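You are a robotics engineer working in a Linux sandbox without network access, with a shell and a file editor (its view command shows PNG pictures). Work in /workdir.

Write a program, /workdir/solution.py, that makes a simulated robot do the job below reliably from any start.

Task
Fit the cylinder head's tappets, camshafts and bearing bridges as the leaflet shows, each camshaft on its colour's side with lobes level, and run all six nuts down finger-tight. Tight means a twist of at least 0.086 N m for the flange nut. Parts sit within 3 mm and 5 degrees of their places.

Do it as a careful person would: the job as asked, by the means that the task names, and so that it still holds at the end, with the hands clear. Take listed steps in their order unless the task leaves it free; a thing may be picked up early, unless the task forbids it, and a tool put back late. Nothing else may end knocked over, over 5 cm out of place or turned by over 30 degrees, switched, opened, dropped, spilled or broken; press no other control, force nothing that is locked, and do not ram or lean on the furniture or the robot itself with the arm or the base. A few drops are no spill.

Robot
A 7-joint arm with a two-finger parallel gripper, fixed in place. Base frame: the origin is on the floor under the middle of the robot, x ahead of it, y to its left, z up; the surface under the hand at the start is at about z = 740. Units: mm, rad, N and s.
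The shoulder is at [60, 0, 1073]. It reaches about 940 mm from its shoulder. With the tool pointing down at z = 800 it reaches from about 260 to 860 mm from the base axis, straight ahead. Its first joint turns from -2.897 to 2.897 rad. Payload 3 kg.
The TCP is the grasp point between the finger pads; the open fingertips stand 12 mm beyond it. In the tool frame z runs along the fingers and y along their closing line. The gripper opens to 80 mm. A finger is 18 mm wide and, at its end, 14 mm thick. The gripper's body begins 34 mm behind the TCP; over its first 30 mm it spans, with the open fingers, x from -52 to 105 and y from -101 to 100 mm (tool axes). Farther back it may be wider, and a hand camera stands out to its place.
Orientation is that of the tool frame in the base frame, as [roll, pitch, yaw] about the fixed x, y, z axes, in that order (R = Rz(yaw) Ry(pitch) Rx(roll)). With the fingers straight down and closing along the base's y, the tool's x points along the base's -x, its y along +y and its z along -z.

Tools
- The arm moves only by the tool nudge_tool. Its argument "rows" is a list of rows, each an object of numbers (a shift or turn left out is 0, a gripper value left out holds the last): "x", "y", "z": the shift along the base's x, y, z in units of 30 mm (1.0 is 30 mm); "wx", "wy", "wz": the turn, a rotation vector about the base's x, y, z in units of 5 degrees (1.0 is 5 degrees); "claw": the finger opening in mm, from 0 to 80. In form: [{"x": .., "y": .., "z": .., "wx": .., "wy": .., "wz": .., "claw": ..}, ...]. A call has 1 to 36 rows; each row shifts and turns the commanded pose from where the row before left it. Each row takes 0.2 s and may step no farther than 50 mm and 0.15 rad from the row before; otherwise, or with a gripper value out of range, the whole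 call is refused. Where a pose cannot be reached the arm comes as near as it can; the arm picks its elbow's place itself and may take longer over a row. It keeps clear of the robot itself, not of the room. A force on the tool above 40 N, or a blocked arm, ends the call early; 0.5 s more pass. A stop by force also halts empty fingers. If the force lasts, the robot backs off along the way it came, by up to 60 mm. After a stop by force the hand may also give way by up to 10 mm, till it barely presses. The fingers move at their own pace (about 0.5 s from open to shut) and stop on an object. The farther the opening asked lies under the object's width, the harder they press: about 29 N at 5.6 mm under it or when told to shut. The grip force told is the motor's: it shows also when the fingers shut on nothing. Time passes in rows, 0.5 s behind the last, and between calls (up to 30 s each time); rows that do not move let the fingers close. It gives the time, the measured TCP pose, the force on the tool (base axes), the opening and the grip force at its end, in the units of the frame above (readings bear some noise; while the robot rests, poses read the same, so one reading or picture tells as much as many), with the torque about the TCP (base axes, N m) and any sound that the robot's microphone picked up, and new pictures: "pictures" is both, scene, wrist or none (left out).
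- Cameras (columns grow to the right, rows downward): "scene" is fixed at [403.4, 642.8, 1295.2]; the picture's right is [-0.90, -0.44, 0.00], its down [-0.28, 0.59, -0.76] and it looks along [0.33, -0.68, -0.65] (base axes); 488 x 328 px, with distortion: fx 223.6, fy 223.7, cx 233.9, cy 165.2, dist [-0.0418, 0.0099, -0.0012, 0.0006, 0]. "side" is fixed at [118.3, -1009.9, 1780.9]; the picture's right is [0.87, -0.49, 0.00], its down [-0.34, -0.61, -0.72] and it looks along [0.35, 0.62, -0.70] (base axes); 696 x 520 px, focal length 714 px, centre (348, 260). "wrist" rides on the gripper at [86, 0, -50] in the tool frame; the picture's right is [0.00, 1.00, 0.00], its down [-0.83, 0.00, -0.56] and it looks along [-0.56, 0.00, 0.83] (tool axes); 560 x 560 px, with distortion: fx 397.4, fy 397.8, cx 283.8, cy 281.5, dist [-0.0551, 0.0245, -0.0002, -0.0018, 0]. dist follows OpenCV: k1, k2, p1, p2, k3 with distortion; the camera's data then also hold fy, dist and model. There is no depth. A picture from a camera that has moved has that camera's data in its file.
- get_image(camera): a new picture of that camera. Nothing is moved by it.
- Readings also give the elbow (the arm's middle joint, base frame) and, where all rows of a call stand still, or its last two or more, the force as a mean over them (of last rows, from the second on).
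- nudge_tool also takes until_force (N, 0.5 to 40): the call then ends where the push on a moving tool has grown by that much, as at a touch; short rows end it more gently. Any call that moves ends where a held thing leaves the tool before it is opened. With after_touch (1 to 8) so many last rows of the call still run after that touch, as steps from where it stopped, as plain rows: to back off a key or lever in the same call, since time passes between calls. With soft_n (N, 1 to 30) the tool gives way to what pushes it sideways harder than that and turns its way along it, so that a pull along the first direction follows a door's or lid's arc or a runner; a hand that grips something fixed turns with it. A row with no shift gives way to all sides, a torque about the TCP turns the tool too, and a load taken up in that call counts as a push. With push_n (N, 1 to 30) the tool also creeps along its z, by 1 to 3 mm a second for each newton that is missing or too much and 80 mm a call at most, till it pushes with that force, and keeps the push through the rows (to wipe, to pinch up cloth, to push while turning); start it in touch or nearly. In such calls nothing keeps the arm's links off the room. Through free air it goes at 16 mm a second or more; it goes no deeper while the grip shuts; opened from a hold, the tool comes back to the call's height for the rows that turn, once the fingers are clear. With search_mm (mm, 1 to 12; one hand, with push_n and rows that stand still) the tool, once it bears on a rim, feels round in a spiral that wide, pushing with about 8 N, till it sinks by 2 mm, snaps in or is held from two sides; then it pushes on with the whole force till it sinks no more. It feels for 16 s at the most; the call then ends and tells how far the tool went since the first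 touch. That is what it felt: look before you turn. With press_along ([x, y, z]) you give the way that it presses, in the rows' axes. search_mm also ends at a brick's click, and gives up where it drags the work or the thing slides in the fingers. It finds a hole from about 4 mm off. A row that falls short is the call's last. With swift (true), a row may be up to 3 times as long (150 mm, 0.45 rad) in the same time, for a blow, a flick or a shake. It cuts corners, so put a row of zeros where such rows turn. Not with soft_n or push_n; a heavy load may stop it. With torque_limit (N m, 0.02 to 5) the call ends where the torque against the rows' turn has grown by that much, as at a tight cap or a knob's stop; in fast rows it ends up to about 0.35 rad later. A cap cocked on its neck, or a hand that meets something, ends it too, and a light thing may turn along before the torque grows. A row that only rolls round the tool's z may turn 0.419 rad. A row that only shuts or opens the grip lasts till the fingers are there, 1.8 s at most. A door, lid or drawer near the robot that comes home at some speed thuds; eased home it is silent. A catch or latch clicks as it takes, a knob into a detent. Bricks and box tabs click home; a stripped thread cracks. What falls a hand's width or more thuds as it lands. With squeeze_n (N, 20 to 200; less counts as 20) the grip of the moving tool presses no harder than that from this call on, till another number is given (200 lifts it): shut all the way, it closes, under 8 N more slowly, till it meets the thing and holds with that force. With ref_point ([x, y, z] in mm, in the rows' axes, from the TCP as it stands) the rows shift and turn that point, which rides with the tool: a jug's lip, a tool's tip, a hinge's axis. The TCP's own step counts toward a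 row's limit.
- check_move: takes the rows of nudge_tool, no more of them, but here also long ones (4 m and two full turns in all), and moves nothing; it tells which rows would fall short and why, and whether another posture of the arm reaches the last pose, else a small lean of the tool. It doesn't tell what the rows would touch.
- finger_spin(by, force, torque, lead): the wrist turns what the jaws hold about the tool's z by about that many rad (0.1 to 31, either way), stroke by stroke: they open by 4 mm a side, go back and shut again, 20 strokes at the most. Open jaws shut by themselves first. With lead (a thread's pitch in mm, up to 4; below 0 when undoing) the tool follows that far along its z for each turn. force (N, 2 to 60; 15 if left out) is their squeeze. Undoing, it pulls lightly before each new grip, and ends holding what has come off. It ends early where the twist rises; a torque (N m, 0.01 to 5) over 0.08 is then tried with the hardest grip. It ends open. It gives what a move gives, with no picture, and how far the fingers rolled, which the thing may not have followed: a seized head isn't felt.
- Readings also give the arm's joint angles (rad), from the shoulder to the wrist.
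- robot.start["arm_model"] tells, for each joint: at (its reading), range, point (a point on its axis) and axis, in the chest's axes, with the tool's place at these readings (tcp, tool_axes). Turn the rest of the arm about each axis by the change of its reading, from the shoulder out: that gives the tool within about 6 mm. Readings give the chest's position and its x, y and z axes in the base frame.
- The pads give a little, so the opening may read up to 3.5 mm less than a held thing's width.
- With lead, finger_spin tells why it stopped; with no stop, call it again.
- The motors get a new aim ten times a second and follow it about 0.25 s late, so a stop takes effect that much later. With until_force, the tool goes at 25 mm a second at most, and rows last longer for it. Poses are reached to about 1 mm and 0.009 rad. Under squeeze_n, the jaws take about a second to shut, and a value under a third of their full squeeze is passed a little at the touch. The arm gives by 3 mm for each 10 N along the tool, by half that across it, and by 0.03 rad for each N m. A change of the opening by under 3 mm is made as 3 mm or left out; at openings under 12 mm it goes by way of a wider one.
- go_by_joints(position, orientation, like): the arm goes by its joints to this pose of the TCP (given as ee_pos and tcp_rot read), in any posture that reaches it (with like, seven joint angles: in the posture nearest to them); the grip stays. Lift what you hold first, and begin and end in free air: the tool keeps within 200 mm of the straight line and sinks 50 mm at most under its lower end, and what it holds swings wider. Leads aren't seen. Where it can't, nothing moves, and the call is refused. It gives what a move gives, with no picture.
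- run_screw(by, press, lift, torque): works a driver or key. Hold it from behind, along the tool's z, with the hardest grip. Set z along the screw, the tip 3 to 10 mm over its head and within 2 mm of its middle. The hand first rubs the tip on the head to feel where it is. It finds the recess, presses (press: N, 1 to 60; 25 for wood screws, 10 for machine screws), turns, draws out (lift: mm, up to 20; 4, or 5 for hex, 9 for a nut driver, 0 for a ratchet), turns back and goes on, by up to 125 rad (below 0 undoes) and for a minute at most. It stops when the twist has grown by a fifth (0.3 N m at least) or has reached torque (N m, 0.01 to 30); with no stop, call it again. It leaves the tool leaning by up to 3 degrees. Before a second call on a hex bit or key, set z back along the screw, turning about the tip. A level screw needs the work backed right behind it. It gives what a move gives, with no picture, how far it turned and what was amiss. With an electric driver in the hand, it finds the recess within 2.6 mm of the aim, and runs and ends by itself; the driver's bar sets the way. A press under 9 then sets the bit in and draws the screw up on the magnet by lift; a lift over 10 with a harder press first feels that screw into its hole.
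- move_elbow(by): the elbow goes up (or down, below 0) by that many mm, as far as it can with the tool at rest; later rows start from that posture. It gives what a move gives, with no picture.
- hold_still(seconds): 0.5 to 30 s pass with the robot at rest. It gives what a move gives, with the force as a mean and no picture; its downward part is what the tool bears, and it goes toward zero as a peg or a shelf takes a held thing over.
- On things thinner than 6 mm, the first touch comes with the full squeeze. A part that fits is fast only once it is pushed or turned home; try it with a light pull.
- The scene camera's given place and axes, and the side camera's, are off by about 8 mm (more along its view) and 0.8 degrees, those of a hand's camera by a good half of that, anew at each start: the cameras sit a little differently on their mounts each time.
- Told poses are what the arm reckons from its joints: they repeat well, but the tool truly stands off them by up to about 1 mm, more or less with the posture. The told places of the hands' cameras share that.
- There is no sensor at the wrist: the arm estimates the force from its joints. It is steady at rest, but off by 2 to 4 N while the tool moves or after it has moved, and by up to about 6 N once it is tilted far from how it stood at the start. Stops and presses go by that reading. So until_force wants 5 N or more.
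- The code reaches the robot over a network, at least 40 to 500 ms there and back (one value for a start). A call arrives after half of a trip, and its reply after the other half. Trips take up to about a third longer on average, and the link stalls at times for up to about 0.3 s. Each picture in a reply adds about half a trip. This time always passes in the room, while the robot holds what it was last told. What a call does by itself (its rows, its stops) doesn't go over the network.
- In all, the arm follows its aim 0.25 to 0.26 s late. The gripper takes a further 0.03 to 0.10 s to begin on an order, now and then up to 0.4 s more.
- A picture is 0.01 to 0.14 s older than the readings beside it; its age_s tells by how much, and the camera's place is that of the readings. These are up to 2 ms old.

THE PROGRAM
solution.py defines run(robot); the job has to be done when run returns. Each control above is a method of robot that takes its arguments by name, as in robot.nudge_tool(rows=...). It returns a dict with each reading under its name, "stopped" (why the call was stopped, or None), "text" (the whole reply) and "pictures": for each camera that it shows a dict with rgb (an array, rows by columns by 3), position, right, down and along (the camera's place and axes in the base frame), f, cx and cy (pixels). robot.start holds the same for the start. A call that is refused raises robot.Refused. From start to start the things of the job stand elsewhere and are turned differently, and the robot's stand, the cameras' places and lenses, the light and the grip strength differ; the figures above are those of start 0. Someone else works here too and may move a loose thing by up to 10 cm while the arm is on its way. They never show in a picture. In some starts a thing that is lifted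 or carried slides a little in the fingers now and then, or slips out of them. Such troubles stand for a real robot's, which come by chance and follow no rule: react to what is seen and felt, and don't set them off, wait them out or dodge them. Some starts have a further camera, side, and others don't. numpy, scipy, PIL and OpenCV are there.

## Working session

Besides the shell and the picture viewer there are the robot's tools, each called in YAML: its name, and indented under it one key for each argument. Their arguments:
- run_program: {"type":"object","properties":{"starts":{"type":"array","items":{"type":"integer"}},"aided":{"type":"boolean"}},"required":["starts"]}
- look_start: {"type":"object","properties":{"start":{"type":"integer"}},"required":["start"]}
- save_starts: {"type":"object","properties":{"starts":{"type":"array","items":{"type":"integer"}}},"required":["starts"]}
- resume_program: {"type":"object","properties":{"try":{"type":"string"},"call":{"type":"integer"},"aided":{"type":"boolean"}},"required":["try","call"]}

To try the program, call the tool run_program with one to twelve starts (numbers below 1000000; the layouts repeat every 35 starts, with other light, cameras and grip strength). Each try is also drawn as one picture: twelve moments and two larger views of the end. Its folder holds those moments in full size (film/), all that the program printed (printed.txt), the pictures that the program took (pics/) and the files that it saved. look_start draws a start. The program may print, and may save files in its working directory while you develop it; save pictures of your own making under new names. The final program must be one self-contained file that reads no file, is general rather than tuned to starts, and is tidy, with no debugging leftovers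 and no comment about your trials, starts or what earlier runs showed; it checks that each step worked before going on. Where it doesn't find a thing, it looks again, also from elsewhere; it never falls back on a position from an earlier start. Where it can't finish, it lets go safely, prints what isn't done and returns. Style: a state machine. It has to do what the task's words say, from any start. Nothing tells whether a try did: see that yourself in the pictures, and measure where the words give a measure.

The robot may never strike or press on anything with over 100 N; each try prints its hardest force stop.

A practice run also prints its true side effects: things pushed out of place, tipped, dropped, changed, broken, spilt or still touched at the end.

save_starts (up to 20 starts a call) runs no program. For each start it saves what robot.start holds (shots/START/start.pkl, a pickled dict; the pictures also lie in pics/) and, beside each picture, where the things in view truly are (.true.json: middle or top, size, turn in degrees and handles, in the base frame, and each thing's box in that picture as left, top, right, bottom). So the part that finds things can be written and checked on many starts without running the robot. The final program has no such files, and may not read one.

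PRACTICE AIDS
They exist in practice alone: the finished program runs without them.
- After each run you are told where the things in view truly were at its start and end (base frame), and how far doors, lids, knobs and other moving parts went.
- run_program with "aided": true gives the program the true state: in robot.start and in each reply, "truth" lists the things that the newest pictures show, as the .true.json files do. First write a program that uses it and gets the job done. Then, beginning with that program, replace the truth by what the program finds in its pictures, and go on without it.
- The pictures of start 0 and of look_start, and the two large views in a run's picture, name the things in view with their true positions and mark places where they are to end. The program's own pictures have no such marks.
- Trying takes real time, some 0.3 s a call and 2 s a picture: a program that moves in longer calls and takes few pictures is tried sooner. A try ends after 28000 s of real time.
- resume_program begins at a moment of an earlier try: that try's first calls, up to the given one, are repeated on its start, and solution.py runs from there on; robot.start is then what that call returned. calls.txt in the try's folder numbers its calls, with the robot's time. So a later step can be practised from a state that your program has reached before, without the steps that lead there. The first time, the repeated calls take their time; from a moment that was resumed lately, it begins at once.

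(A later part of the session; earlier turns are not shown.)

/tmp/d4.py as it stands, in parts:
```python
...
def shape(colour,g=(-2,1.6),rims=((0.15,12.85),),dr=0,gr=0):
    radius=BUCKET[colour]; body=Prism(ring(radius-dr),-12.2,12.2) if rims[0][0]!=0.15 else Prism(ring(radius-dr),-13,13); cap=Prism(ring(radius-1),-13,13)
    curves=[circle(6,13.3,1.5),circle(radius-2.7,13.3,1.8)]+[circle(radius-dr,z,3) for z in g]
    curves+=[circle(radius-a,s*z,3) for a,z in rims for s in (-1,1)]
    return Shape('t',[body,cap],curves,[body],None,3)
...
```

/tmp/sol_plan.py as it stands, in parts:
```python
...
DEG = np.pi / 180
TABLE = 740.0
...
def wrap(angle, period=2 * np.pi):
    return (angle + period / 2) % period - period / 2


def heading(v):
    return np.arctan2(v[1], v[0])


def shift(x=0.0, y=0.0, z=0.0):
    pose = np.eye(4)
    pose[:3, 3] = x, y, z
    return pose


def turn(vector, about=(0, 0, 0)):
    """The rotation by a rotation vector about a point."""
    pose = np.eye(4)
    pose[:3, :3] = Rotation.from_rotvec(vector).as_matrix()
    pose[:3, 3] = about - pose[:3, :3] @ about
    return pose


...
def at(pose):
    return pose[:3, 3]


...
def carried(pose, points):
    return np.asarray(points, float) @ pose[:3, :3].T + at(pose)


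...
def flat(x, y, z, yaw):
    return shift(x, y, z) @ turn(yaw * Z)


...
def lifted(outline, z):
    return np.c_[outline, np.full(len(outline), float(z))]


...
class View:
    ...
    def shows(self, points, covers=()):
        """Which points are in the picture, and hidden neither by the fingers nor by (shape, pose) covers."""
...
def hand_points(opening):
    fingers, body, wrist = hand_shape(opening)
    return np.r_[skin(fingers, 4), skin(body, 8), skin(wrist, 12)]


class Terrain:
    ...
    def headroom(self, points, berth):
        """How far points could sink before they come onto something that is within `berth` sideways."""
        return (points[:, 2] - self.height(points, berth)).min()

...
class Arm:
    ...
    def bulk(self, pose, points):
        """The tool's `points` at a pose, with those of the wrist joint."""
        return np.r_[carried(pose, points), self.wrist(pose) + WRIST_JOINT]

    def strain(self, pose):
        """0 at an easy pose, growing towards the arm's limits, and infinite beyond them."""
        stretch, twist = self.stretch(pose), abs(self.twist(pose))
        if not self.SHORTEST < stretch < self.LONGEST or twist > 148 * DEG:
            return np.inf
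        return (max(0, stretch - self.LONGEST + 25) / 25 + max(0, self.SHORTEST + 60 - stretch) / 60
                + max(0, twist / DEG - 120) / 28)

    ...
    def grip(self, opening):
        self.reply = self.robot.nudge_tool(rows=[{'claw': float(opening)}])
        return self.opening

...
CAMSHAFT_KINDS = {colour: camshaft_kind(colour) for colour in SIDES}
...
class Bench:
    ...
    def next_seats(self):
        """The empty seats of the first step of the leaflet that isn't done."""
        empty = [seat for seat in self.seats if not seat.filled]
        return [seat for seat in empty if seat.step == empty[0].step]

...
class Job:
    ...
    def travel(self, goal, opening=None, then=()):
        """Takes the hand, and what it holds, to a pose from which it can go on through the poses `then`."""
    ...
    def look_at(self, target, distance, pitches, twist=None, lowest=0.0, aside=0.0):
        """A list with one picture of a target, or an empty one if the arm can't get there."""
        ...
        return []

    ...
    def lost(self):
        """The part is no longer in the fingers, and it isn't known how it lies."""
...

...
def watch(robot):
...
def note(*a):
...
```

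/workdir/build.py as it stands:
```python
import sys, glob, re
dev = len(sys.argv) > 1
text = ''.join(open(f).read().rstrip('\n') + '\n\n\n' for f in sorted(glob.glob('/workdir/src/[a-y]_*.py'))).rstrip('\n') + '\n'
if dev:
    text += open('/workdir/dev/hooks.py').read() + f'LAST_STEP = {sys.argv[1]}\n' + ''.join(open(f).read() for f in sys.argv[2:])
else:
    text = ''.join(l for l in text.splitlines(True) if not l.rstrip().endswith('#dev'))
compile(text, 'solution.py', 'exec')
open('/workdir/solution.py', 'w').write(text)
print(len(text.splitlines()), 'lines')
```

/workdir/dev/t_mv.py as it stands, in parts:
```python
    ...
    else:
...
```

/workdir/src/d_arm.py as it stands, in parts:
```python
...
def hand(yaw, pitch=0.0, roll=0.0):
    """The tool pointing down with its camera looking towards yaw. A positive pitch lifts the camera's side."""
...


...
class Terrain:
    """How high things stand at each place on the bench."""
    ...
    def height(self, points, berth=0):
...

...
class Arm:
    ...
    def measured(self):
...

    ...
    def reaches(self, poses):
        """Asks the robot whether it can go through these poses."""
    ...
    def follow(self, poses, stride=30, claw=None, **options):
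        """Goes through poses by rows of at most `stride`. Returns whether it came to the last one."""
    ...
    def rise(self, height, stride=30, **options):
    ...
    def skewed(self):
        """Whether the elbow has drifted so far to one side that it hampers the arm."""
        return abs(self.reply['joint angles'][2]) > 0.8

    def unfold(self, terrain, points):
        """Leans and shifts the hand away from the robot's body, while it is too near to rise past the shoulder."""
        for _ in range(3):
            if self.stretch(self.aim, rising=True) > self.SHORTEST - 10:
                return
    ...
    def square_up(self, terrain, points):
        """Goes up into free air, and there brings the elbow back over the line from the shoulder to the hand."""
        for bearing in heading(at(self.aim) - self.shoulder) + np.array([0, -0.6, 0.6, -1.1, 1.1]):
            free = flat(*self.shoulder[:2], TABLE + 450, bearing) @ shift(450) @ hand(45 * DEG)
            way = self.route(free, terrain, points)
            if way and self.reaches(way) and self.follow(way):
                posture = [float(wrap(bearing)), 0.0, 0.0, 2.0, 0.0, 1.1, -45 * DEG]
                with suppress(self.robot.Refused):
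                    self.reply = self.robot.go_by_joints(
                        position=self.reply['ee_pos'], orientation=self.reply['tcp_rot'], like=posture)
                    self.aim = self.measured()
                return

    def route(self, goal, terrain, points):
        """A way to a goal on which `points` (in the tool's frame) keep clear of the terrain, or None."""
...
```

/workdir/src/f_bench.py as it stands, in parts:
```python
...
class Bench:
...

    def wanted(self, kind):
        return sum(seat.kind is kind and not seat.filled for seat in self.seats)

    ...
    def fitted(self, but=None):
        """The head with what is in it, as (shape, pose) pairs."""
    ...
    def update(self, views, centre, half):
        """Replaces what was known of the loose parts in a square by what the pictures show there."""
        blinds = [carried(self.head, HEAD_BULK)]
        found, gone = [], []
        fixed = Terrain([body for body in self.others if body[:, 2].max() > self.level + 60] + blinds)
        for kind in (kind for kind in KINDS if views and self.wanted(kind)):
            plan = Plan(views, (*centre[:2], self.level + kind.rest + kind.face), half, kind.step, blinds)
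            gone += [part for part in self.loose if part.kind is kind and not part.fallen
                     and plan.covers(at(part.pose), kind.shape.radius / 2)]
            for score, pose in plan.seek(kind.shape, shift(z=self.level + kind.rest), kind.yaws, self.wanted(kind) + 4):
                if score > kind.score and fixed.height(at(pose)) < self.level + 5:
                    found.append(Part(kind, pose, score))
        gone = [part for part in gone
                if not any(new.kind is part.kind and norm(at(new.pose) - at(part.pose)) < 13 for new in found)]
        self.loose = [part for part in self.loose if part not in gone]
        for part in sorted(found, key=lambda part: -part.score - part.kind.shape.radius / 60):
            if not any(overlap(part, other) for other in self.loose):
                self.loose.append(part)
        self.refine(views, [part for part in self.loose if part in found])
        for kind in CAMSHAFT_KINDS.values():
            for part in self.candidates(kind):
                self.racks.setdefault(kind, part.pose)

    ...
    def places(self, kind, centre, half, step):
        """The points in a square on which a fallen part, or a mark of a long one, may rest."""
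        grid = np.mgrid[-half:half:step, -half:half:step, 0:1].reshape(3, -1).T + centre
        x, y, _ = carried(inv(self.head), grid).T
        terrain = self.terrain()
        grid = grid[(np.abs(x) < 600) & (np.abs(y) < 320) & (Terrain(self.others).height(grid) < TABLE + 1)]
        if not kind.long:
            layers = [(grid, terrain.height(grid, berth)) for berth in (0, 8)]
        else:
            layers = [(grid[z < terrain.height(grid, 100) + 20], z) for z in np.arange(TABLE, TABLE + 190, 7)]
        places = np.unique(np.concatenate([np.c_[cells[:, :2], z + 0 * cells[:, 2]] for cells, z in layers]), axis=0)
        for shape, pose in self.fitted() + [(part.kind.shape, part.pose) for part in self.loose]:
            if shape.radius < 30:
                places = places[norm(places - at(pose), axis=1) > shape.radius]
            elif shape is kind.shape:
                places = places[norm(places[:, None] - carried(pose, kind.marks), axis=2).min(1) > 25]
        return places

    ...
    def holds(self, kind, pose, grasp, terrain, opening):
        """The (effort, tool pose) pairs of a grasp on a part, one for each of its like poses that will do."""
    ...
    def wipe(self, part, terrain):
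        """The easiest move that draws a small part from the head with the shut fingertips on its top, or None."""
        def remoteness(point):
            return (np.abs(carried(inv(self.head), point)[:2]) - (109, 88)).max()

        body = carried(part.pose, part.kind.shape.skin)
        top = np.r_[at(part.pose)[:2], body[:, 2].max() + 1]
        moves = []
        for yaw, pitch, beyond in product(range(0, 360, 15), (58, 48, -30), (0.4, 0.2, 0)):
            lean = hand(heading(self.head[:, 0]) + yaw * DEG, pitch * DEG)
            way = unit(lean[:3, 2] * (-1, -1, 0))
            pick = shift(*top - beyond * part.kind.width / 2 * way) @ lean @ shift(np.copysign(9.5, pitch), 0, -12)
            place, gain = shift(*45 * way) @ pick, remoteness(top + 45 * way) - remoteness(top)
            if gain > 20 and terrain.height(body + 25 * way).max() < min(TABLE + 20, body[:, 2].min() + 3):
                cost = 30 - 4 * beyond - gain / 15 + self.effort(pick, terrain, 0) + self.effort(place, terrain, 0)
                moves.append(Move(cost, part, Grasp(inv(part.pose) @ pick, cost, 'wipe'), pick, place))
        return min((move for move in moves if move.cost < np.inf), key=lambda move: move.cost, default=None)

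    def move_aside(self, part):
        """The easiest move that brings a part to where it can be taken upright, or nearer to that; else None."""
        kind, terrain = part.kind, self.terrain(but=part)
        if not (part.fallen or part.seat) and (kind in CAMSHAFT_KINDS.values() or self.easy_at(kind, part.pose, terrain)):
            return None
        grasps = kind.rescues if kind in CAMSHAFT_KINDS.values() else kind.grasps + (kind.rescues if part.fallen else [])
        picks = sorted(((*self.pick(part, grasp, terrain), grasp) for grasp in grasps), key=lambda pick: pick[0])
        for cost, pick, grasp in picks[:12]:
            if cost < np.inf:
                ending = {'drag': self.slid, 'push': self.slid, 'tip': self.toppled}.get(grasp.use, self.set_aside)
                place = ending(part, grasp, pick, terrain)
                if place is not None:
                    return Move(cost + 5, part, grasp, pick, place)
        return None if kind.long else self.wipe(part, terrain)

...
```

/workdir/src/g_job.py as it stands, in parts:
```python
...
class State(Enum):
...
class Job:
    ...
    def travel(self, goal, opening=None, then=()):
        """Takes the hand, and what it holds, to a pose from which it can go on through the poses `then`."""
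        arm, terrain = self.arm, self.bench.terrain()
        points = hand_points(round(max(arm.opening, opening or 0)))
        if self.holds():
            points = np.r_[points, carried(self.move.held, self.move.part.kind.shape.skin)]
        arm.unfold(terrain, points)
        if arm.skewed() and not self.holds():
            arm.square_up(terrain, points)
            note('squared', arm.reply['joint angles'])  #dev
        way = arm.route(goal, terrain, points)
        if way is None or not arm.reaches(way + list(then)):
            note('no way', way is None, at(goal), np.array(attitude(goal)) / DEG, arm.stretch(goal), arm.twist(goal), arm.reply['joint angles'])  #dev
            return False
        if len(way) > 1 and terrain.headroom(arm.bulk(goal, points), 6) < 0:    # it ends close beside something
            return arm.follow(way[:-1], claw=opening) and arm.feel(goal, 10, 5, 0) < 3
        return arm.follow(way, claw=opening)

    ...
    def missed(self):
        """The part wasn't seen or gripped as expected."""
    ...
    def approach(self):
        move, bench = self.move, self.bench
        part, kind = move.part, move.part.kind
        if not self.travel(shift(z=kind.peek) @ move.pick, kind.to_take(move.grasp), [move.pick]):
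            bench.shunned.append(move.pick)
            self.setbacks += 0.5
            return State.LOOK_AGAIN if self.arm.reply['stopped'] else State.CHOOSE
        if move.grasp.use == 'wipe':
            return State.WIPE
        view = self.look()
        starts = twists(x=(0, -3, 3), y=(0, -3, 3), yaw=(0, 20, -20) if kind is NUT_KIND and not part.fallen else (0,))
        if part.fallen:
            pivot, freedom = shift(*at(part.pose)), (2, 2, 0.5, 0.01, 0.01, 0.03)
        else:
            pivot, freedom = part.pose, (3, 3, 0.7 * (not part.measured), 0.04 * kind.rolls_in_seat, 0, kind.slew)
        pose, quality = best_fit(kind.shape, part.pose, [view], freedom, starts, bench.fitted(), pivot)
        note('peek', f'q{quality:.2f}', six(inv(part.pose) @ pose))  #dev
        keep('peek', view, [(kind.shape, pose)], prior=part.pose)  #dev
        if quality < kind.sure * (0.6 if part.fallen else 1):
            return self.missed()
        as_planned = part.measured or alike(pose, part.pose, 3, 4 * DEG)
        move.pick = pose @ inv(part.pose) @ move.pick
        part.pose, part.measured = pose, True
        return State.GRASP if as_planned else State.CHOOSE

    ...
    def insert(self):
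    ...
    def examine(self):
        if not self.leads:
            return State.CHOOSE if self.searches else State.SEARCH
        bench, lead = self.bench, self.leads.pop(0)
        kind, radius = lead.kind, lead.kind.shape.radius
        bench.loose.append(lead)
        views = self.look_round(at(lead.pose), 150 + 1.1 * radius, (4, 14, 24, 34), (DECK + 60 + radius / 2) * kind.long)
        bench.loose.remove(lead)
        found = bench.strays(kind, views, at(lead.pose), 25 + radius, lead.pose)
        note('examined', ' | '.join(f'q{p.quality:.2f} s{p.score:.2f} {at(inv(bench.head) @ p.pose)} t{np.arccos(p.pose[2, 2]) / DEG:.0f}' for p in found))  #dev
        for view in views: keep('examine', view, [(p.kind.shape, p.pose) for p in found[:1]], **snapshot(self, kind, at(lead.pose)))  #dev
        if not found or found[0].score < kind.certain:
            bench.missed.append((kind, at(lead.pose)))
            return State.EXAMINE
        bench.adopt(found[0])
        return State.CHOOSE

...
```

View /workdir/pics/a.png

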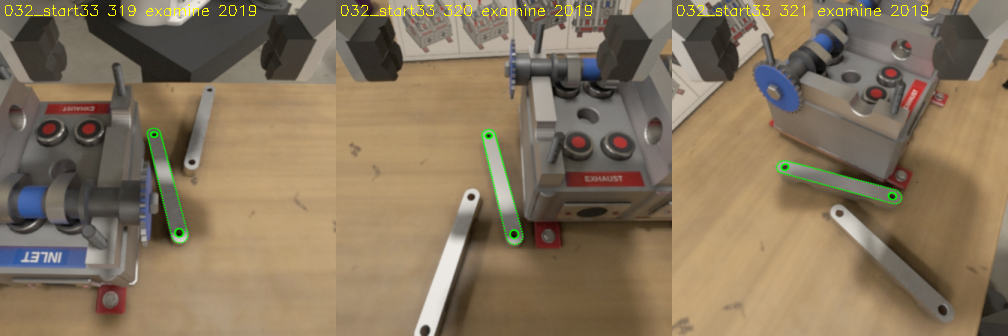

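```bash
cd /workdir && mkdir -p old/src_032 && cp src/*.py old/src_032/ && python3 - <<'E'
import sys; sys.path.insert(0,'dev'); from ed import sub
# 1 wrist turned over
sub('d_arm.py', '''        """Whether the elbow has drifted so far to one side that it hampers the arm."""
        return abs(self.reply['joint angles'][2]) > 0.8
''', '''        """Whether the elbow has drifted so far to one side that it hampers the arm."""
        return abs(self.reply['joint angles'][2]) > 0.8

    def flipped(self):
        """Whether the wrist has turned over, so that it can hardly bend."""
        return abs(self.reply['joint angles'][4]) > 1.9
''')
sub('d_arm.py', '''        """Goes up into free air, and there brings the elbow back over the line from the shoulder to the hand."""
        for bearing in heading(at(self.aim) - self.shoulder) + np.array([0, -0.6, 0.6, -1.1, 1.1]):
            free = flat(*self.shoulder[:2], TABLE + 450, bearing) @ shift(450) @ hand(45 * DEG)
            way = self.route(free, terrain, points)
            if way and self.reaches(way) and self.follow(way):
                posture = [float(wrap(bearing)), 0.0, 0.0, 2.0, 0.0, 1.1, -45 * DEG]
                with suppress(self.robot.Refused):
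                    self.reply = self.robot.go_by_joints(
                        position=self.reply['ee_pos'], orientation=self.reply['tcp_rot'], like=posture)
                    self.aim = self.measured()
                return
''', '''        """Goes up into free air, and there brings the elbow and the wrist back into their plain posture."""
        def free(bearing):
            return flat(*self.shoulder[:2], TABLE + 450, bearing) @ shift(450) @ hand(45 * DEG)

        bearings = heading(at(self.aim) - self.shoulder) + np.array([0, -0.6, 0.6, -1.1, 1.1])
        for bearing in bearings:
            way = self.route(free(bearing), terrain, points)
            if way and self.reaches(way) and self.follow(way):
                return self.swing_to(free(bearing), bearing)
        for _ in range(20 * self.flipped()):    # the hand leans over as it rises, so it goes step by step
            if at(self.aim)[2] > TABLE + 380:
                return self.swing_to(free(bearings[0]), bearings[0])
            self.rise(28, until_force=20)

    def swing_to(self, pose, bearing):
        """Goes through free air to a pose, with the elbow over the line from the shoulder to the hand."""
        with suppress(self.robot.Refused):
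            self.reply = self.robot.go_by_joints(
                position=at(pose).tolist(), orientation=Rotation.from_matrix(pose[:3, :3]).as_euler('xyz').tolist(),
                like=[float(wrap(bearing)), 0.0, 0.0, 2.0, 0.0, 1.1, -45 * DEG])
            self.aim = self.measured()
''')
sub('g_job.py', "if arm.skewed() and not self.holds():", "if (arm.skewed() or arm.flipped()) and not self.holds():")
# 2 only on the bench
sub('f_bench.py', '''    def wanted(self, kind):''', '''    def over_top(self, points):
        """Which points are over the stretch of the bench on which parts may lie."""
        x, y, _ = carried(inv(self.head), points).T
        return (np.abs(x) < 600) & (y > -236) & (y < 330)

    def wanted(self, kind):''')
sub('f_bench.py', "if score > kind.score and fixed.height(at(pose)) < self.level + 5:", "if score > kind.score and self.over_top(at(pose)) and fixed.height(at(pose)) < self.level + 5:")
sub('f_bench.py', '''        x, y, _ = carried(inv(self.head), grid).T
        terrain = self.terrain()
        grid = grid[(np.abs(x) < 600) & (np.abs(y) < 320) & (Terrain(self.others).height(grid) < TABLE + 1)]
''', '''        terrain = self.terrain()
        grid = grid[self.over_top(grid) & (Terrain(self.others).height(grid) < TABLE + 1)]
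''')
# 3 hidden from the peek
sub('g_job.py', '''        if quality < kind.sure * (0.6 if part.fallen else 1):
            return self.missed()
''', '''        if quality < kind.sure * (0.6 if part.fallen else 1):
            edges = carried(part.pose, kind.shape.curves[:, 0])
            hidden = view.shows(edges, bench.fitted()).sum() < 0.4 * view.shows(edges).sum()
            return State.GRASP if hidden else self.missed()
''')
# 4 wipe for bridges
sub('f_bench.py', '''        """The easiest move that draws a small part from the head with the shut fingertips on its top, or None."""''',
 '''        """The easiest move that draws a part from the head with the shut fingertips on its top, or None."""''')
sub('f_bench.py', '''        top = np.r_[at(part.pose)[:2], body[:, 2].max() + 1]
        moves = []
        for yaw, pitch, beyond in product(range(0, 360, 15), (58, 48, -30), (0.4, 0.2, 0)):
''', '''        spots = carried(part.pose, 0.8 * part.kind.marks if part.kind.long else [0 * Z])
        tops, moves = lifted(spots[:, :2], body[:, 2].max() + 1), []
        for top, yaw, pitch, beyond in product(tops, range(0, 360, 15), (58, 48, -30), (0.4, 0.2, 0)):
''')
sub('f_bench.py', "return None if kind.long else self.wipe(part, terrain)", "return None if kind in CAMSHAFT_KINDS.values() else self.wipe(part, terrain)")
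# 5 less strict after fruitless searches
sub('g_job.py', "found[0].score < kind.certain:", "found[0].score < kind.certain - 0.1 * self.searches:")
E
python3 dev/t_mv.py 032_start33:2019; ./ev 032_start29 1100 1300 150 | grep -vE "leads *$" | tail -8; cat dev/x_near.py dev/x_res.py | head -70
```

```text
032_start33:2019 bridge [-140.  -33.  -89.] t0 0s wipe c31.9 [90. 58.  0.] -> [-172.   -1.  -89.] t0
1113 LOST bridge [-178.7 -26.4 60.9]
1128 leads q0.75 s2.97 [-143 -21 -91] t90 | q0.20 s1.85 [-127 -55 -37] t125 
1170 examined q0.72 s2.25 [-142.7 -21.6 -90.8] t91 | q0.13 s1.46 [-121.8 -14.3 -35.6] t59 
1217 LOST bridge [-204.7 -75.1 75.7]
1231 leads q0.24 s1.84 [-123 -24 -26] t90 | q0.13 s1.57 [-171 -71 -79] t90 
1272 examined q0.24 s1.84 [-134.7 -33.6 -15.3] t94 | q0.23 s1.83 [-126.4 -20.9 -30.4] t90 
def run(robot):
    arm = Arm(robot)
    arm.follow([shift(400, 250, 1000) @ hand(32 * DEG + 45 * DEG)])
    for z in (800, 850, 900):
        for pitch, tw in ((0, 0), (0, 100), (0, -100), (-22, -45), (22, 135), (-22, 0), (22, -45)):
            last = None
            for r in range(460, 150, -6):
                tool = flat(*arm.shoulder[:2], z, 32 * DEG) @ shift(r) @ hand((45 + tw) * DEG, pitch * DEG)
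                if arm.stretch(tool) > 250: continue
                way = [flat(*arm.shoulder[:2], z, 32 * DEG) @ shift(r + d) @ hand((45 + tw) * DEG, pitch * DEG) for d in (80, 40, 20, 0)]
                a = robot.check_move(rows=arm.rows(arm.aim, way, 4000, 1.5))
                if a.get('would fall short'):
                    print(z, pitch, tw, 'last ok', last, 'r', r, str(a.get('would fall short'))[:110]); break
                last = round(arm.stretch(tool))
            else: print(z, pitch, tw, 'all ok', last)
    r = robot.finger_spin(by=1.0)
    print([k for k in r], repr(r.get('fingers rolled')))

import base64
def run(robot):
    watch(robot)
    st = pickle.loads(base64.b64decode("gASVeRcAAAAAAAB9lCiMBGhlYWSUjBZudW1weS5fY29yZS5tdWx0aWFycmF5lIwMX3JlY29uc3RydWN0lJOUjAVudW1weZSMB25kYXJyYXmUk5RLAIWUQwFilIeUUpQoSwFLBEsEhpRoBYwFZHR5cGWUk5SMAmY4lImIh5RSlChLA4wBPJROTk5K/////0r/////SwB0lGKJQ4C5JE5aHKTmP7QzpegfneY/AAAAAAAAAAB4KVVIf1yDQLYzpegfnea/uCROWhyk5j8AAAAAAAAAAKYNtnG78nRAAAAAAAAAAAAAAAAAAAAAAPz//////+8/5YLSnX9BikAAAAAAAAAAAAAAAAAAAAAAAAAAAAAAAAAAAAAAAADwP5R0lGKMBmZpbGxlZJRdlCiIiIiIiIiIiIiIiYiIiYmJiYmJZYwFcmFja3OUfZQojA1ibHVlIGNhbXNoYWZ0lGgEaAdLAIWUaAmHlFKUKEsBSwRLBIaUaBGJQ4Anl4r+k5fmv2N3LzOlqea/AAAAAAAAAAAw+rXxHTOJQGN3LzOlqeY/KJeK/pOX5r8AAAAAAAAAABmax4rF4F5AAAAAAAAAAAAAAAAAAAAAAP///////+8/fxxsNxlviEAAAAAAAAAAAAAAAAAAAAAAAAAAAAAAAAAAAAAAAADwP5R0lGKMDHJlZCBjYW1zaGFmdJRoBGgHSwCFlGgJh5RSlChLAUsESwSGlGgRiUOA4E+oRlGU5j9A/vTZ5KzmPwAAAAAAAAAAyrXyY8rWikA+/vTZ5Kzmv+FPqEZRlOY/AAAAAAAAAAB6pI4UFu1lQAAAAAAAAAAAAAAAAAAAAAD////////vP38cbDcZb4hAAAAAAAAAAAAAAAAAAAAAAAAAAAAAAAAAAAAAAAAA8D+UdJRidYwFbG9vc2WUXZQoKIwDbnV0lGgEaAdLAIWUaAmHlFKUKEsBSwRLBIaUaBGJQ4AClktPrlLaP/d1BHwFK+2/AAAAAAAAAABR70+4qlWGQPZ1BHwFK+0/AJZLT65S2j8AAAAAAAAAANSZXgpCVzTAAAAAAAAAAAAAAAAAAAAAAP3//////+8/5YLSnX9Rh0AAAAAAAAAAAAAAAAAAAAAAAAAAAAAAAAAAAAAAAADwP5R0lGJoAowGc2NhbGFylJOUaA6MAmY0lImIh5RSlChLA2gSTk5OSv////9K/////0sAdJRiQwSK4Ls/lIaUUpSJdJQoaCpoBGgHSwCFlGgJh5RSlChLAUsESwSGlGgRiUOAqhNAoFhR5T++2MYohd3nvwAAAAAAAAAAJJI7tLJliEC82MYohd3nP6kTQKBYUeU/AAAAAAAAAACgNJOQmvlDQAAAAAAAAAAAAAAAAAAAAAD+///////vP+WC0p1/UYdAAAAAAAAAAAAAAAAAAAAAAAAAAAAAAAAAAAAAAAAA8D+UdJRiaDJoNUMEv1iwP5SGlFKUiXSUKGgqaARoB0sAhZRoCYeUUpQoSwFLBEsEhpRoEYlDgI/7F3tcYe0/6UZvKHRc2b8AAAAAAAAAAL9nfu8Dz4RA50ZvKHRc2T+P+xd7XGHtPwAAAAAAAAAA0kUnj3KtRkAAAAAAAAAAAAAAAAAAAAAA/v//////7z/lgtKdf1GHQAAAAAAAAAAAAAAAAAAAAAAAAAAAAAAAAAAAAAAAAPA/lHSUYmgyaDV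DBKmVrD+UhpRSlIl0lChoKmgEaAdLAIWUaAmHlFKUKEsBSwRLBIaUaBGJQ4BDQozZRRjuP0Lo/o3bwNW/AAAAAAAAAABMex9nayOJQELo/o3bwNU/QEKM2UUY7j8AAAAAAAAAAMp0mZmuMUfAAAAAAAAAAAAAAAAAAAAAAP///////+8/5YLSnX9Rh0AAAAAAAAAAAAAAAAAAAAAAAAAAAAAAAAAAAAAAAADwP5R0lGJoMmg1QwRcdqs/lIaUUpSJdJQoaCpoBGgHSwCFlGgJh5RSlChLAUsESwSGlGgRiUOA0cXUdsbN6D9cpAaI1DfkvwAAAAAAAAAArEqaQYXVg0BdpAaI1DfkP9HF1HbGzeg/AAAAAAAAAABVUA6vG4FhQAAAAAAAAAAAAAAAAAAAAAABAAAAAADwP+WC0p1/UYdAAAAAAAAAAAAAAAAAAAAAAAAAAAAAAAAAAAAAAAAA8D+UdJRiaDJoNUMEKl+pP5SGlFKUiXSUKGgqaARoB0sAhZRoCYeUUpQoSwFLBEsEhpRoEYlDgMoJcxqy9+4/rG2VrjIg0L8AAAAAAAAAAEBILGh3C4VArW2VrjIg0D/ICXMasvfuPwAAAAAAAAAAAnLXiyWVW0AAAAAAAAAAAAAAAAAAAAAAAAAAAAAA8D/lgtKdf1GHQAAAAAAAAAAAAAAAAAAAAAAAAAAAAAAAAAAAAAAAAPA/lHSUYmgyaDVDBNQFqD+UhpRSlIl0lGWMBGtpbmSUjAZicmlkZ2WUjAVpdGVtc5RdlGhuaARoB0sAhZRoCYeUUpQoSwFLBEsEhpRoDowCZjiUiYiHlFKUKEsDaBJOTk5K/////0r/////SwB0lGKJQ4DMmnr1oRnnv5ddvDvaIeY/ROLEl4yxlz/ZUmnDe7N+QMfPHD4gH+a/RuDHD6sc57+qZ6FHnfmVP91YwdrQK4FAOVrDPNknoD9ZEbcoKINAvz7Oz3Pr++8/4lp8VDZ/h0AAAAAAAAAAAAAAAAAAAAAAAAAAAAAAAAAAAAAAAADwP5R0lGKGlGGMBHNwb3SUaARoB0sAhZRoCYeUUpQoSwFLA4WUaHeJQxjBesLkdLd+QAgQW16LMIFA06mlpxZ1h0CUdJRijAZvdGhlcnOUXZQoaARoB0sAhZRoCYeUUpQoSwFLCEsDhpRoDowCZjiUiYiHlFKUKEsDaBJOTk5K/////0r/////SwB0lGKJQ8D/0TF0lqWDQGrI6thWC4BADtJzqu8gh0C/meDV3AyOQKR0moS/+WxADtJzqu8gh0DZKm6yGaaRQI5qdKvv5HpADtJzqu8gh0DyjS0D7eSIQIhgfs1eP4ZADtJzqu8gh0D/0TF0lqWDQGrI6thWC4BADtJzqu+wh0C/meDV3AyOQKR0moS/+WxADtJzqu+wh0DZKm6yGaaRQI5qdKvv5HpADtJzqu+wh0DyjS0D7eSIQIhgfs1eP4ZADtJzqu+wh0CUdJRiaARoB0sAhZRoCYeUUpQoSwFLCEsDhpRoi4lDwF5j3Q5I24NAsynfQNBKgEAO0nOq7yCHQB4rjHCOQo5Ax/lrJKX3bUAO0nOq7yCHQNkqbrIZppFAjmp0q+/kekAO0nOq7yCHQPKNLQPt5IhAiGB+zV4/hkAO0nOq7yCHQF5j3Q5I24NAsynfQNBKgEAO0nOq70CIQB4rjHCOQo5Ax/lrJKX3bUAO0nOq70CIQNkqbrIZppFAjmp0q+/kekAO0nOq70CIQPKNLQPt5IhAiGB+zV4/hkAO0nOq70CIQJR0lGJoBGgHSwCFlGgJh5RSlChLAUsISwOGlGiLiUPAvvSIqfkQhED8itOoSYqAQA7Sc6rvIIdAfrw3C0B4jkDufj3EivVuQA7Sc6rvIIdA2SpushmmkUCOanSr7+R6QA7Sc6rvIIdA8o0tA+3kiECIYH7NXj+GQA7Sc6rvIIdAvvSIqfkQhED8itOoSYqAQA7Sc6rv0IhAfrw3C0B4jkDufj3EivVuQA7Sc6rv0IhA2SpushmmkUCOanSr7+R6QA7Sc6rv0IhA8o0tA+3kiECIYH7NXj+GQA7Sc6rv0IhAlHSUYmgEaAdLAIWUaAmHlFKUKEsBSwhLA4aUaIuJQ8AdhjREq0aEQEbsxxDDyYBADtJzqu8gh0DeTeOl8a2OQBEED2Rw829ADtJzqu8gh0DZKm6yGaaRQI5qdKvv5HpADtJzqu8gh0DyjS0D7eSIQIhgfs1eP4ZADtJzqu8gh0AdhjREq0aEQEbsxxDDyYBADtJzqu9giUDeTeOl8a2OQBEED2Rw829ADtJzqu9giUDZKm6yGaaRQI5qdKvv5HpADtJzqu9giUDyjS0D7eSIQIhgfs1eP4ZADtJzqu9giUCUdJRiaARoB0sAhZRoCYeUUpQ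oSwFLCEsDhpRoi4lDwH0X4N5cfIRAjk28eDwJgUAO0nOq7yCHQD3fjkCj445AnETwAat4cEAO0nOq7yCHQNkqbrIZppFAjmp0q+/kekAO0nOq7yCHQPKNLQPt5IhAiGB+zV4/hkAO0nOq7yCHQH0X4N5cfIRAjk28eDwJgUAO0nOq7/CJQD3fjkCj445AnETwAat4cEAO0nOq7/CJQNkqbrIZppFAjmp0q+/kekAO0nOq7/CJQPKNLQPt5IhAiGB+zV4/hkAO0nOq7/CJQJR0lGJoBGgHSwCFlGgJh5RSlChLAUsISwOGlGiLiUPA3KiLeQ6yhEDYrrDgtUiBQA7Sc6rvIIdAnHA621QZj0AuB9nRnfdwQA7Sc6rvIIdA2SpushmmkUCOanSr7+R6QA7Sc6rvIIdA8o0tA+3kiECIYH7NXj+GQA7Sc6rvIIdA3KiLeQ6yhEDYrrDgtUiBQA7Sc6rvgIpAnHA621QZj0AuB9nRnfdwQA7Sc6rvgIpA2SpushmmkUCOanSr7+R6QA7Sc6rvgIpA8o0tA+3kiECIYH7NXj+GQA7Sc6rvgIpAlHSUYmgEaAdLAIWUaAmHlFKUKEsBSwhLA4aUaIuJQ8A8OjcUwOeEQCEQpUgviIFADtJzqu8gh0D8AeZ1Bk+PQMDJwaGQdnFADtJzqu8gh0DZKm6yGaaRQI5qdKvv5HpADtJzqu8gh0DyjS0D7eSIQIhgfs1eP4ZADtJzqu8gh0A8OjcUwOeEQCEQpUgviIFADtJzqu8Qi0D8AeZ1Bk+PQMDJwaGQdnFADtJzqu8Qi0DZKm6yGaaRQI5qdKvv5HpADtJzqu8Qi0DyjS0D7eSIQIhgfs1eP4ZADtJzqu8Qi0CUdJRiaARoB0sAhZRoCYeUUpQoSwFLCEsDhpRoi4lDwJvL4q5xHYVAanGZsKjHgUAO0nOq7yCHQFuTkRC4hI9AU4yqcYP1cUAO0nOq7yCHQNkqbrIZppFAjmp0q+/kekAO0nOq7yCHQPKNLQPt5IhAiGB+zV4/hkAO0nOq7yCHQJvL4q5xHYVAanGZsKjHgUAO0nOq76CLQFuTkRC4hI9AU4yqcYP1cUAO0nOq76CLQNkqbrIZppFAjmp0q+/kekAO0nOq76CLQPKNLQPt5IhAiGB+zV4/hkAO0nOq76CLQJR0lGJoBGgHSwCFlGgJh5RSlChLAUsISwOGlGiLiUPA+1yOSSNThUC00o0YIgeCQA7Sc6rvIIdAuyQ9q2m6j0DlTpNBdnRyQA7Sc6rvIIdA2SpushmmkUCOanSr7+R6QA7Sc6rvIIdA8o0tA+3kiECIYH7NXj+GQA7Sc6rvIIdA+1yOSSNThUC00o0YIgeCQA7Sc6rvMIxAuyQ9q2m6j0DlTpNBdnRyQA7Sc6rvMIxA2SpushmmkUCOanSr7+R6QA7Sc6rvMIxA8o0tA+3kiECIYH7NXj+GQA7Sc6rvMIxAlHSUYmgEaAdLAIWUaAmHlFKUKEsBSwhLA4aUaIuJQ8Ba7jnk1IiFQPwzgoCbRoJADtJzqu8gh0AatuhFG/CPQHcRfBFp83JADtJzqu8gh0DZKm6yGaaRQI5qdKvv5HpADtJzqu8gh0DyjS0D7eSIQIhgfs1eP4ZADtJzqu8gh0Ba7jnk1IiFQPwzgoCbRoJADtJzqu/AjEAatuhFG/CPQHcRfBFp83JADtJzqu/AjEDZKm6yGaaRQI5qdKvv5HpADtJzqu/AjEDyjS0D7eSIQIhgfs1eP4ZADtJzqu/AjECUdJRiaARoB0sAhZRoCYeUUpQoSwFLCEsDhpRoi4lDwLp/5X6GvoVARpV26BSGgkAO0nOq7yCHQL0jSnDmEpBACtRk4Vtyc0AO0nOq7yCHQNkqbrIZppFAjmp0q+/kekAO0nOq7yCHQPKNLQPt5IhAiGB+zV4/hkAO0nOq7yCHQLp/5X6GvoVARpV26BSGgkAO0nOq71CNQL0jSnDmEpBACtRk4Vtyc0AO0nOq71CNQNkqbrIZppFAjmp0q+/kekAO0nOq71CNQPKNLQPt5IhAiGB+zV4/hkAO0nOq71CNQJR0lGJoBGgHSwCFlGgJh5RSlChLAUsISwOGlGiLiUPAGRGRGTj0hUCP9mpQjsWCQA7Sc6rvIIdAbOyfPb8tkECdlk2xTvFzQA7Sc6rvIIdA2SpushmmkUCOanSr7+R6QA7Sc6rvIIdA8o0tA+3kiECIYH7NXj+GQA7Sc6rvIIdAGRGRGTj0hUCP9mpQjsWCQA7Sc6rv4I1AbOyfPb8tkECdlk2xTvFzQA7Sc6rv4I1A2SpushmmkUCOanSr7+R6QA7Sc6rv4I1A8o0tA+3kiECIYH7NXj+GQA7Sc6rv4I1AlHSUYmgEaAdLAIWUaAmHlFKUKEsBSwhLA4a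UaIuJQ8B4ojy06SmGQNhXX7gHBYNADtJzqu8gh0ActfUKmEiQQC5ZNoFBcHRADtJzqu8gh0DZKm6yGaaRQI5qdKvv5HpADtJzqu8gh0DyjS0D7eSIQIhgfs1eP4ZADtJzqu8gh0B4ojy06SmGQNhXX7gHBYNADtJzqu9wjkActfUKmEiQQC5ZNoFBcHRADtJzqu9wjkDZKm6yGaaRQI5qdKvv5HpADtJzqu9wjkDyjS0D7eSIQIhgfs1eP4ZADtJzqu9wjkCUdJRiaARoB0sAhZRoCYeUUpQoSwFLCEsDhpRoi4lDwNgz6E6bX4ZAIrlTIIFEg0AO0nOq7yCHQMx9S9hwY5BAwhsfUTTvdEAO0nOq7yCHQNkqbrIZppFAjmp0q+/kekAO0nOq7yCHQPKNLQPt5IhAiGB+zV4/hkAO0nOq7yCHQNgz6E6bX4ZAIrlTIIFEg0AO0nOq7wCPQMx9S9hwY5BAwhsfUTTvdEAO0nOq7wCPQNkqbrIZppFAjmp0q+/kekAO0nOq7wCPQPKNLQPt5IhAiGB+zV4/hkAO0nOq7wCPQJR0lGJoBGgHSwCFlGgJh5RSlChLAUsISwOGlGiLiUPAOMWT6UyVhkBrGkiI+oODQA7Sc6rvIIdAfEahpUl+kEBU3gchJ251QA7Sc6rvIIdA2SpushmmkUCOanSr7+R6QA7Sc6rvIIdA8o0tA+3kiECIYH7NXj+GQA7Sc6rvIIdAOMWT6UyVhkBrGkiI+oODQA7Sc6rvkI9AfEahpUl+kEBU3gchJ251QA7Sc6rvkI9A2SpushmmkUCOanSr7+R6QA7Sc6rvkI9A8o0tA+3kiECIYH7NXj+GQA7Sc6rvkI9AlHSUYmgEaAdLAIWUaAmHlFKUKEsBSwhLA4aUaIuJQ8B4lk1FakySQOQgNgVSXHNADtJzqu8gh0DvWRTWMtSSQIL9ypVWPXFADtJzqu8gh0DIIu+x8VuTQGAL5th4XHNADtJzqu8gh0BQXyghKdSSQMIuUUh0e3VADtJzqu8gh0B4lk1FakySQOQgNgVSXHNADtJzqu+Ai0DvWRTWMtSSQIL9ypVWPXFADtJzqu+Ai0DIIu+x8VuTQGAL5th4XHNADtJzqu+Ai0BQXyghKdSSQMIuUUh0e3VADtJzqu+Ai0CUdJRiZYwKY29ycmVjdGlvbpRoBGgHSwCFlGgJh5RSlChLAUsESwSGlGh3iUOA4HK43bP/7z+4P8h6NAFgPw5si7Nj/IA/YDkx0uP5FUDL7eYk0w5gv0c4Wlf7/+8/J+tZdf9kST8ARlN2H4frP2RnMQOW+4C/EeTZDyTtSb9wHyI9t//vP4Cbnq29ciDAAAAAAAAAAAAAAAAAAAAAAAAAAAAAAAAAAAAAAAAA8D+UdJRijAhzaG91bGRlcpRoBGgHSwCFlGgJh5RSlChLAUsDhZRoDowCZjiUiYiHlFKUKEsDaBJOTk5K/////0r/////SwB0lGKJQxgAAAAAAABOQJqZmZmZmbk/mpmZmZnDkECUdJRidS4=")); K = {k.name: k for k in KINDS}
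    robot.start.update({'chest position': st['shoulder'], 'arm_model': {'point': [[0, 0, 0]]}, 'chest axes': np.eye(3)})
    job = Job(robot); job.correction = st['correction']
    b = job.bench = Bench(job.arm, st['head']); b.others = st['others']; b.racks = {K[n]: p for n, p in st['racks'].items()}
    b.loose = [Part(K[n], p, sc, fallen=f) for n, p, sc, f in st['loose']]
    for seat, f in zip(b.seats, st['filled']): seat.filled = f
    if True and st['items']: b.adopt(Part(K[st['kind']], st['items'][0][1], 3, 0.7, fallen=True))
    job.find_head = lambda: State.CHOOSE
    job.leads = [b.loose.pop()]; job.step = 5; job.find_head = lambda: State.EXAMINE
    job.run()
```

```bash
cd /workdir && cut -c1-200 dev/x_tip.py; cut -c1-200 dev/x_drop2.py
```

```text
def wrong_tips(lie):
    top = 2 * lie[2, 3]; width = 40 - top
    return [Grasp(inv(lie) @ shift(-width / 2, 0, top + 1) @ hand(yaw, pitch * DEG) @ shift(-5 * np.sign(pitch), 0, -12), 0, 'tip') for yaw, pitch in ((0, -12), (np.pi, 12))]
class Tipper(Job):
    plan = None
    def choose(self):
        b = self.bench; K = BRIDGE_KIND
        if self.plan is None: self.plan = [1, 2, 1]; self.left = 0; self.n = 0
        self.n += 1; self.setbacks = 0
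        if self.n > 16: return State.WITHDRAW
        parts = b.candidates(K); fallen = [p for p in parts if p.fallen]
        note('bridges', [(at(inv(b.head) @ p.pose).round(), round(np.arccos(np.clip(p.pose[2, 2], -1, 1)) / DEG)) for p in parts])
        if len(parts) < 3: return State.SEARCH if self.searches < 1 else State.WITHDRAW
        if not fallen and not self.left:
            if not self.plan: return State.WITHDRAW
            self.left = self.plan.pop(0)
        if self.left:
            best = None
            for part in fallen or parts:
                terrain = b.terrain(but=part)
                for grasp in wrong_tips(K.lies[3] if fallen else K.lies[0]):
                    cost, pick = b.pick(part, grasp, terrain)
                    if cost < np.inf and (place := b.toppled(part, grasp, pick, terrain)) is not None and (best is None or cost < best.cost):
                        best = Move(cost, part, grasp, pick, place)
            self.left -= 1
            if best is None: note('no wrong tip'); return State.CHOOSE
            self.move = best
        else:
            self.move = b.move_for(fallen, [s for s in b.seats if s.kind is K])
            if self.move is None or self.move.seat: note('NO RESCUE'); return State.WITHDRAW
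        m = self.move; note('move', at(inv(b.head) @ m.part.pose), m.grasp.use, m.grasp.tilt, f'c{m.cost:.1f}', np.array(attitude(m.pick)) / DEG)
        return State.APPROACH
    def withdraw(self):
        self.bench.seats = []
        return super().withdraw()
def run(robot):
    watch(robot)
    Tipper(robot).run()

DROP = {'tappet': 0.4, 'camshaft': 0.3, 'bridge': 0.6, 'nut': 0.6}
class Dropper(Job):
    def __init__(self, robot):
        super().__init__(robot); self.rng = np.random.default_rng(int(abs(robot.start['ee_pos'][1]) * 10) + SEED); self.done = set()
    def carry(self):
        move, arm, kind = self.move, self.arm, self.move.part.kind
        key = (kind.name, self.bench.wanted(kind))
        if not move.seat or key in self.done: return super().carry()
        self.done.add(key)
        if self.rng.uniform() > DROP[kind.name.split()[-1]]: return super().carry()
        arm.rise(kind.peek - 15, 10)
        if not self.holds(): return self.lost()
        goal = shift(z=kind.entry + 7) @ move.goal @ inv(move.held)
        points = np.r_[hand_points(round(arm.opening)), carried(move.held, kind.shape.skin)]
        way = arm.route(goal, self.bench.terrain(), points)
        rows = arm.rows(arm.aim, way, 30, 0.145)
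        n = int(self.rng.uniform(0.0, 0.8) ** 2 * len(rows))
        rows = rows[:n + 3]; rows[n]['claw'] = kind.width + 12.0
        for i in range(0, len(rows), 36): arm.reply = self.robot.nudge_tool(rows=rows[i:i + 36])
        arm.aim = arm.measured()
        note('DROP', kind.name)
        return self.lost()
    def fasten(self):
        if QUICK:
            self.arm.spin(by=7, force=20, torque=TORQUE, lead=THREAD); self.arm.rise(40, 15); self.move.seat.filled = True; self.searches = self.setbacks = 0; return State.CHOOSE
        return super().fasten()
    def choose(self):
        s = super().choose()
        if s is State.WITHDRAW:
            note('GIVEUP', [(x.kind.name, x.failures) for x in self.bench.next_seats()], self.setbacks, self.searches)
            for seat in self.bench.next_seats(): seat.filled = True
            self.searches = self.setbacks = 0
            return State.CHOOSE
        return s
    def withdraw(self):
        self.bench.seats = [s for s in self.bench.seats if s.step < 6]
        return super().withdraw()
def run(robot):
    watch(robot)
    Dropper(robot).run()
SEED, QUICK = 1, True
```

```bash
cd /workdir && cat > dev/x_wb.py <<'E'

class Tester(Job):
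    """flips the wrist once; then drops bridges by the head's end and rescues them"""
    n = 0
    def inspect(self):
        self.step = self.bench.next_seats()[0].step if self.bench.next_seats() else None
        return State.CHOOSE if self.step == 5 else State.WITHDRAW
    def survey(self):
        s = super().survey(); b, arm = self.bench, self.arm
        for seat in b.seats: seat.filled = seat.step < 5
        bearing = heading(at(b.head) - arm.shoulder) - 0.75
        pose = flat(*arm.shoulder[:2], 1000, bearing) @ shift(400) @ turn(-35 * DEG * Y) @ hand(-60 * DEG)
        self.travel(pose)
        try:
            arm.reply = self.robot.go_by_joints(position=arm.reply['ee_pos'], orientation=arm.reply['tcp_rot'], like=[float(bearing), 0, 0, 2.2, 2.8, -0.4, -1.3])
        except self.robot.Refused as e: note('refused', e)
        arm.aim = arm.measured(); note('flip', arm.reply['joint angles'], at(arm.aim))
        arm.rise(-130, until_force=10); note('flip', arm.reply['joint angles'], at(arm.aim))
        note('looked', len(self.look_at(at(b.head), 380, (30, 22, 14))), arm.reply['joint angles'])
        return s
    def carry(self):
        move, arm, kind, b = self.move, self.arm, self.move.part.kind, self.bench
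        if not move.seat or self.n >= 2 * (4 - b.wanted(kind)) - 1 or b.wanted(kind) < 2: return super().carry()
        self.n += 2
        arm.rise(kind.peek - 15, 10)
        points = np.r_[hand_points(round(arm.opening)), carried(move.held, kind.shape.skin)]
        terrain = b.terrain()
        for z in range(-70, 80, 10):
            goals = [b.head @ flat(-148, -25, z, a) @ inv(move.held) for a in (0, np.pi)]
            goals = [g for g in goals if arm.strain(g) < np.inf and terrain.headroom(arm.bulk(g, points), 2) > 14]
            if goals and self.travel(goals[0]): break
        arm.grip(kind.width + 12); note('DROP', z)
        return self.lost()
    def withdraw(self):
        self.bench.seats = [s for s in self.bench.seats if s.step == 5]
        return super().withdraw()
def run(robot):
    watch(robot)
    Tester(robot).run()
E
python3 build.py 5 dev/x_wb.py
```

```text
2189 lines
```

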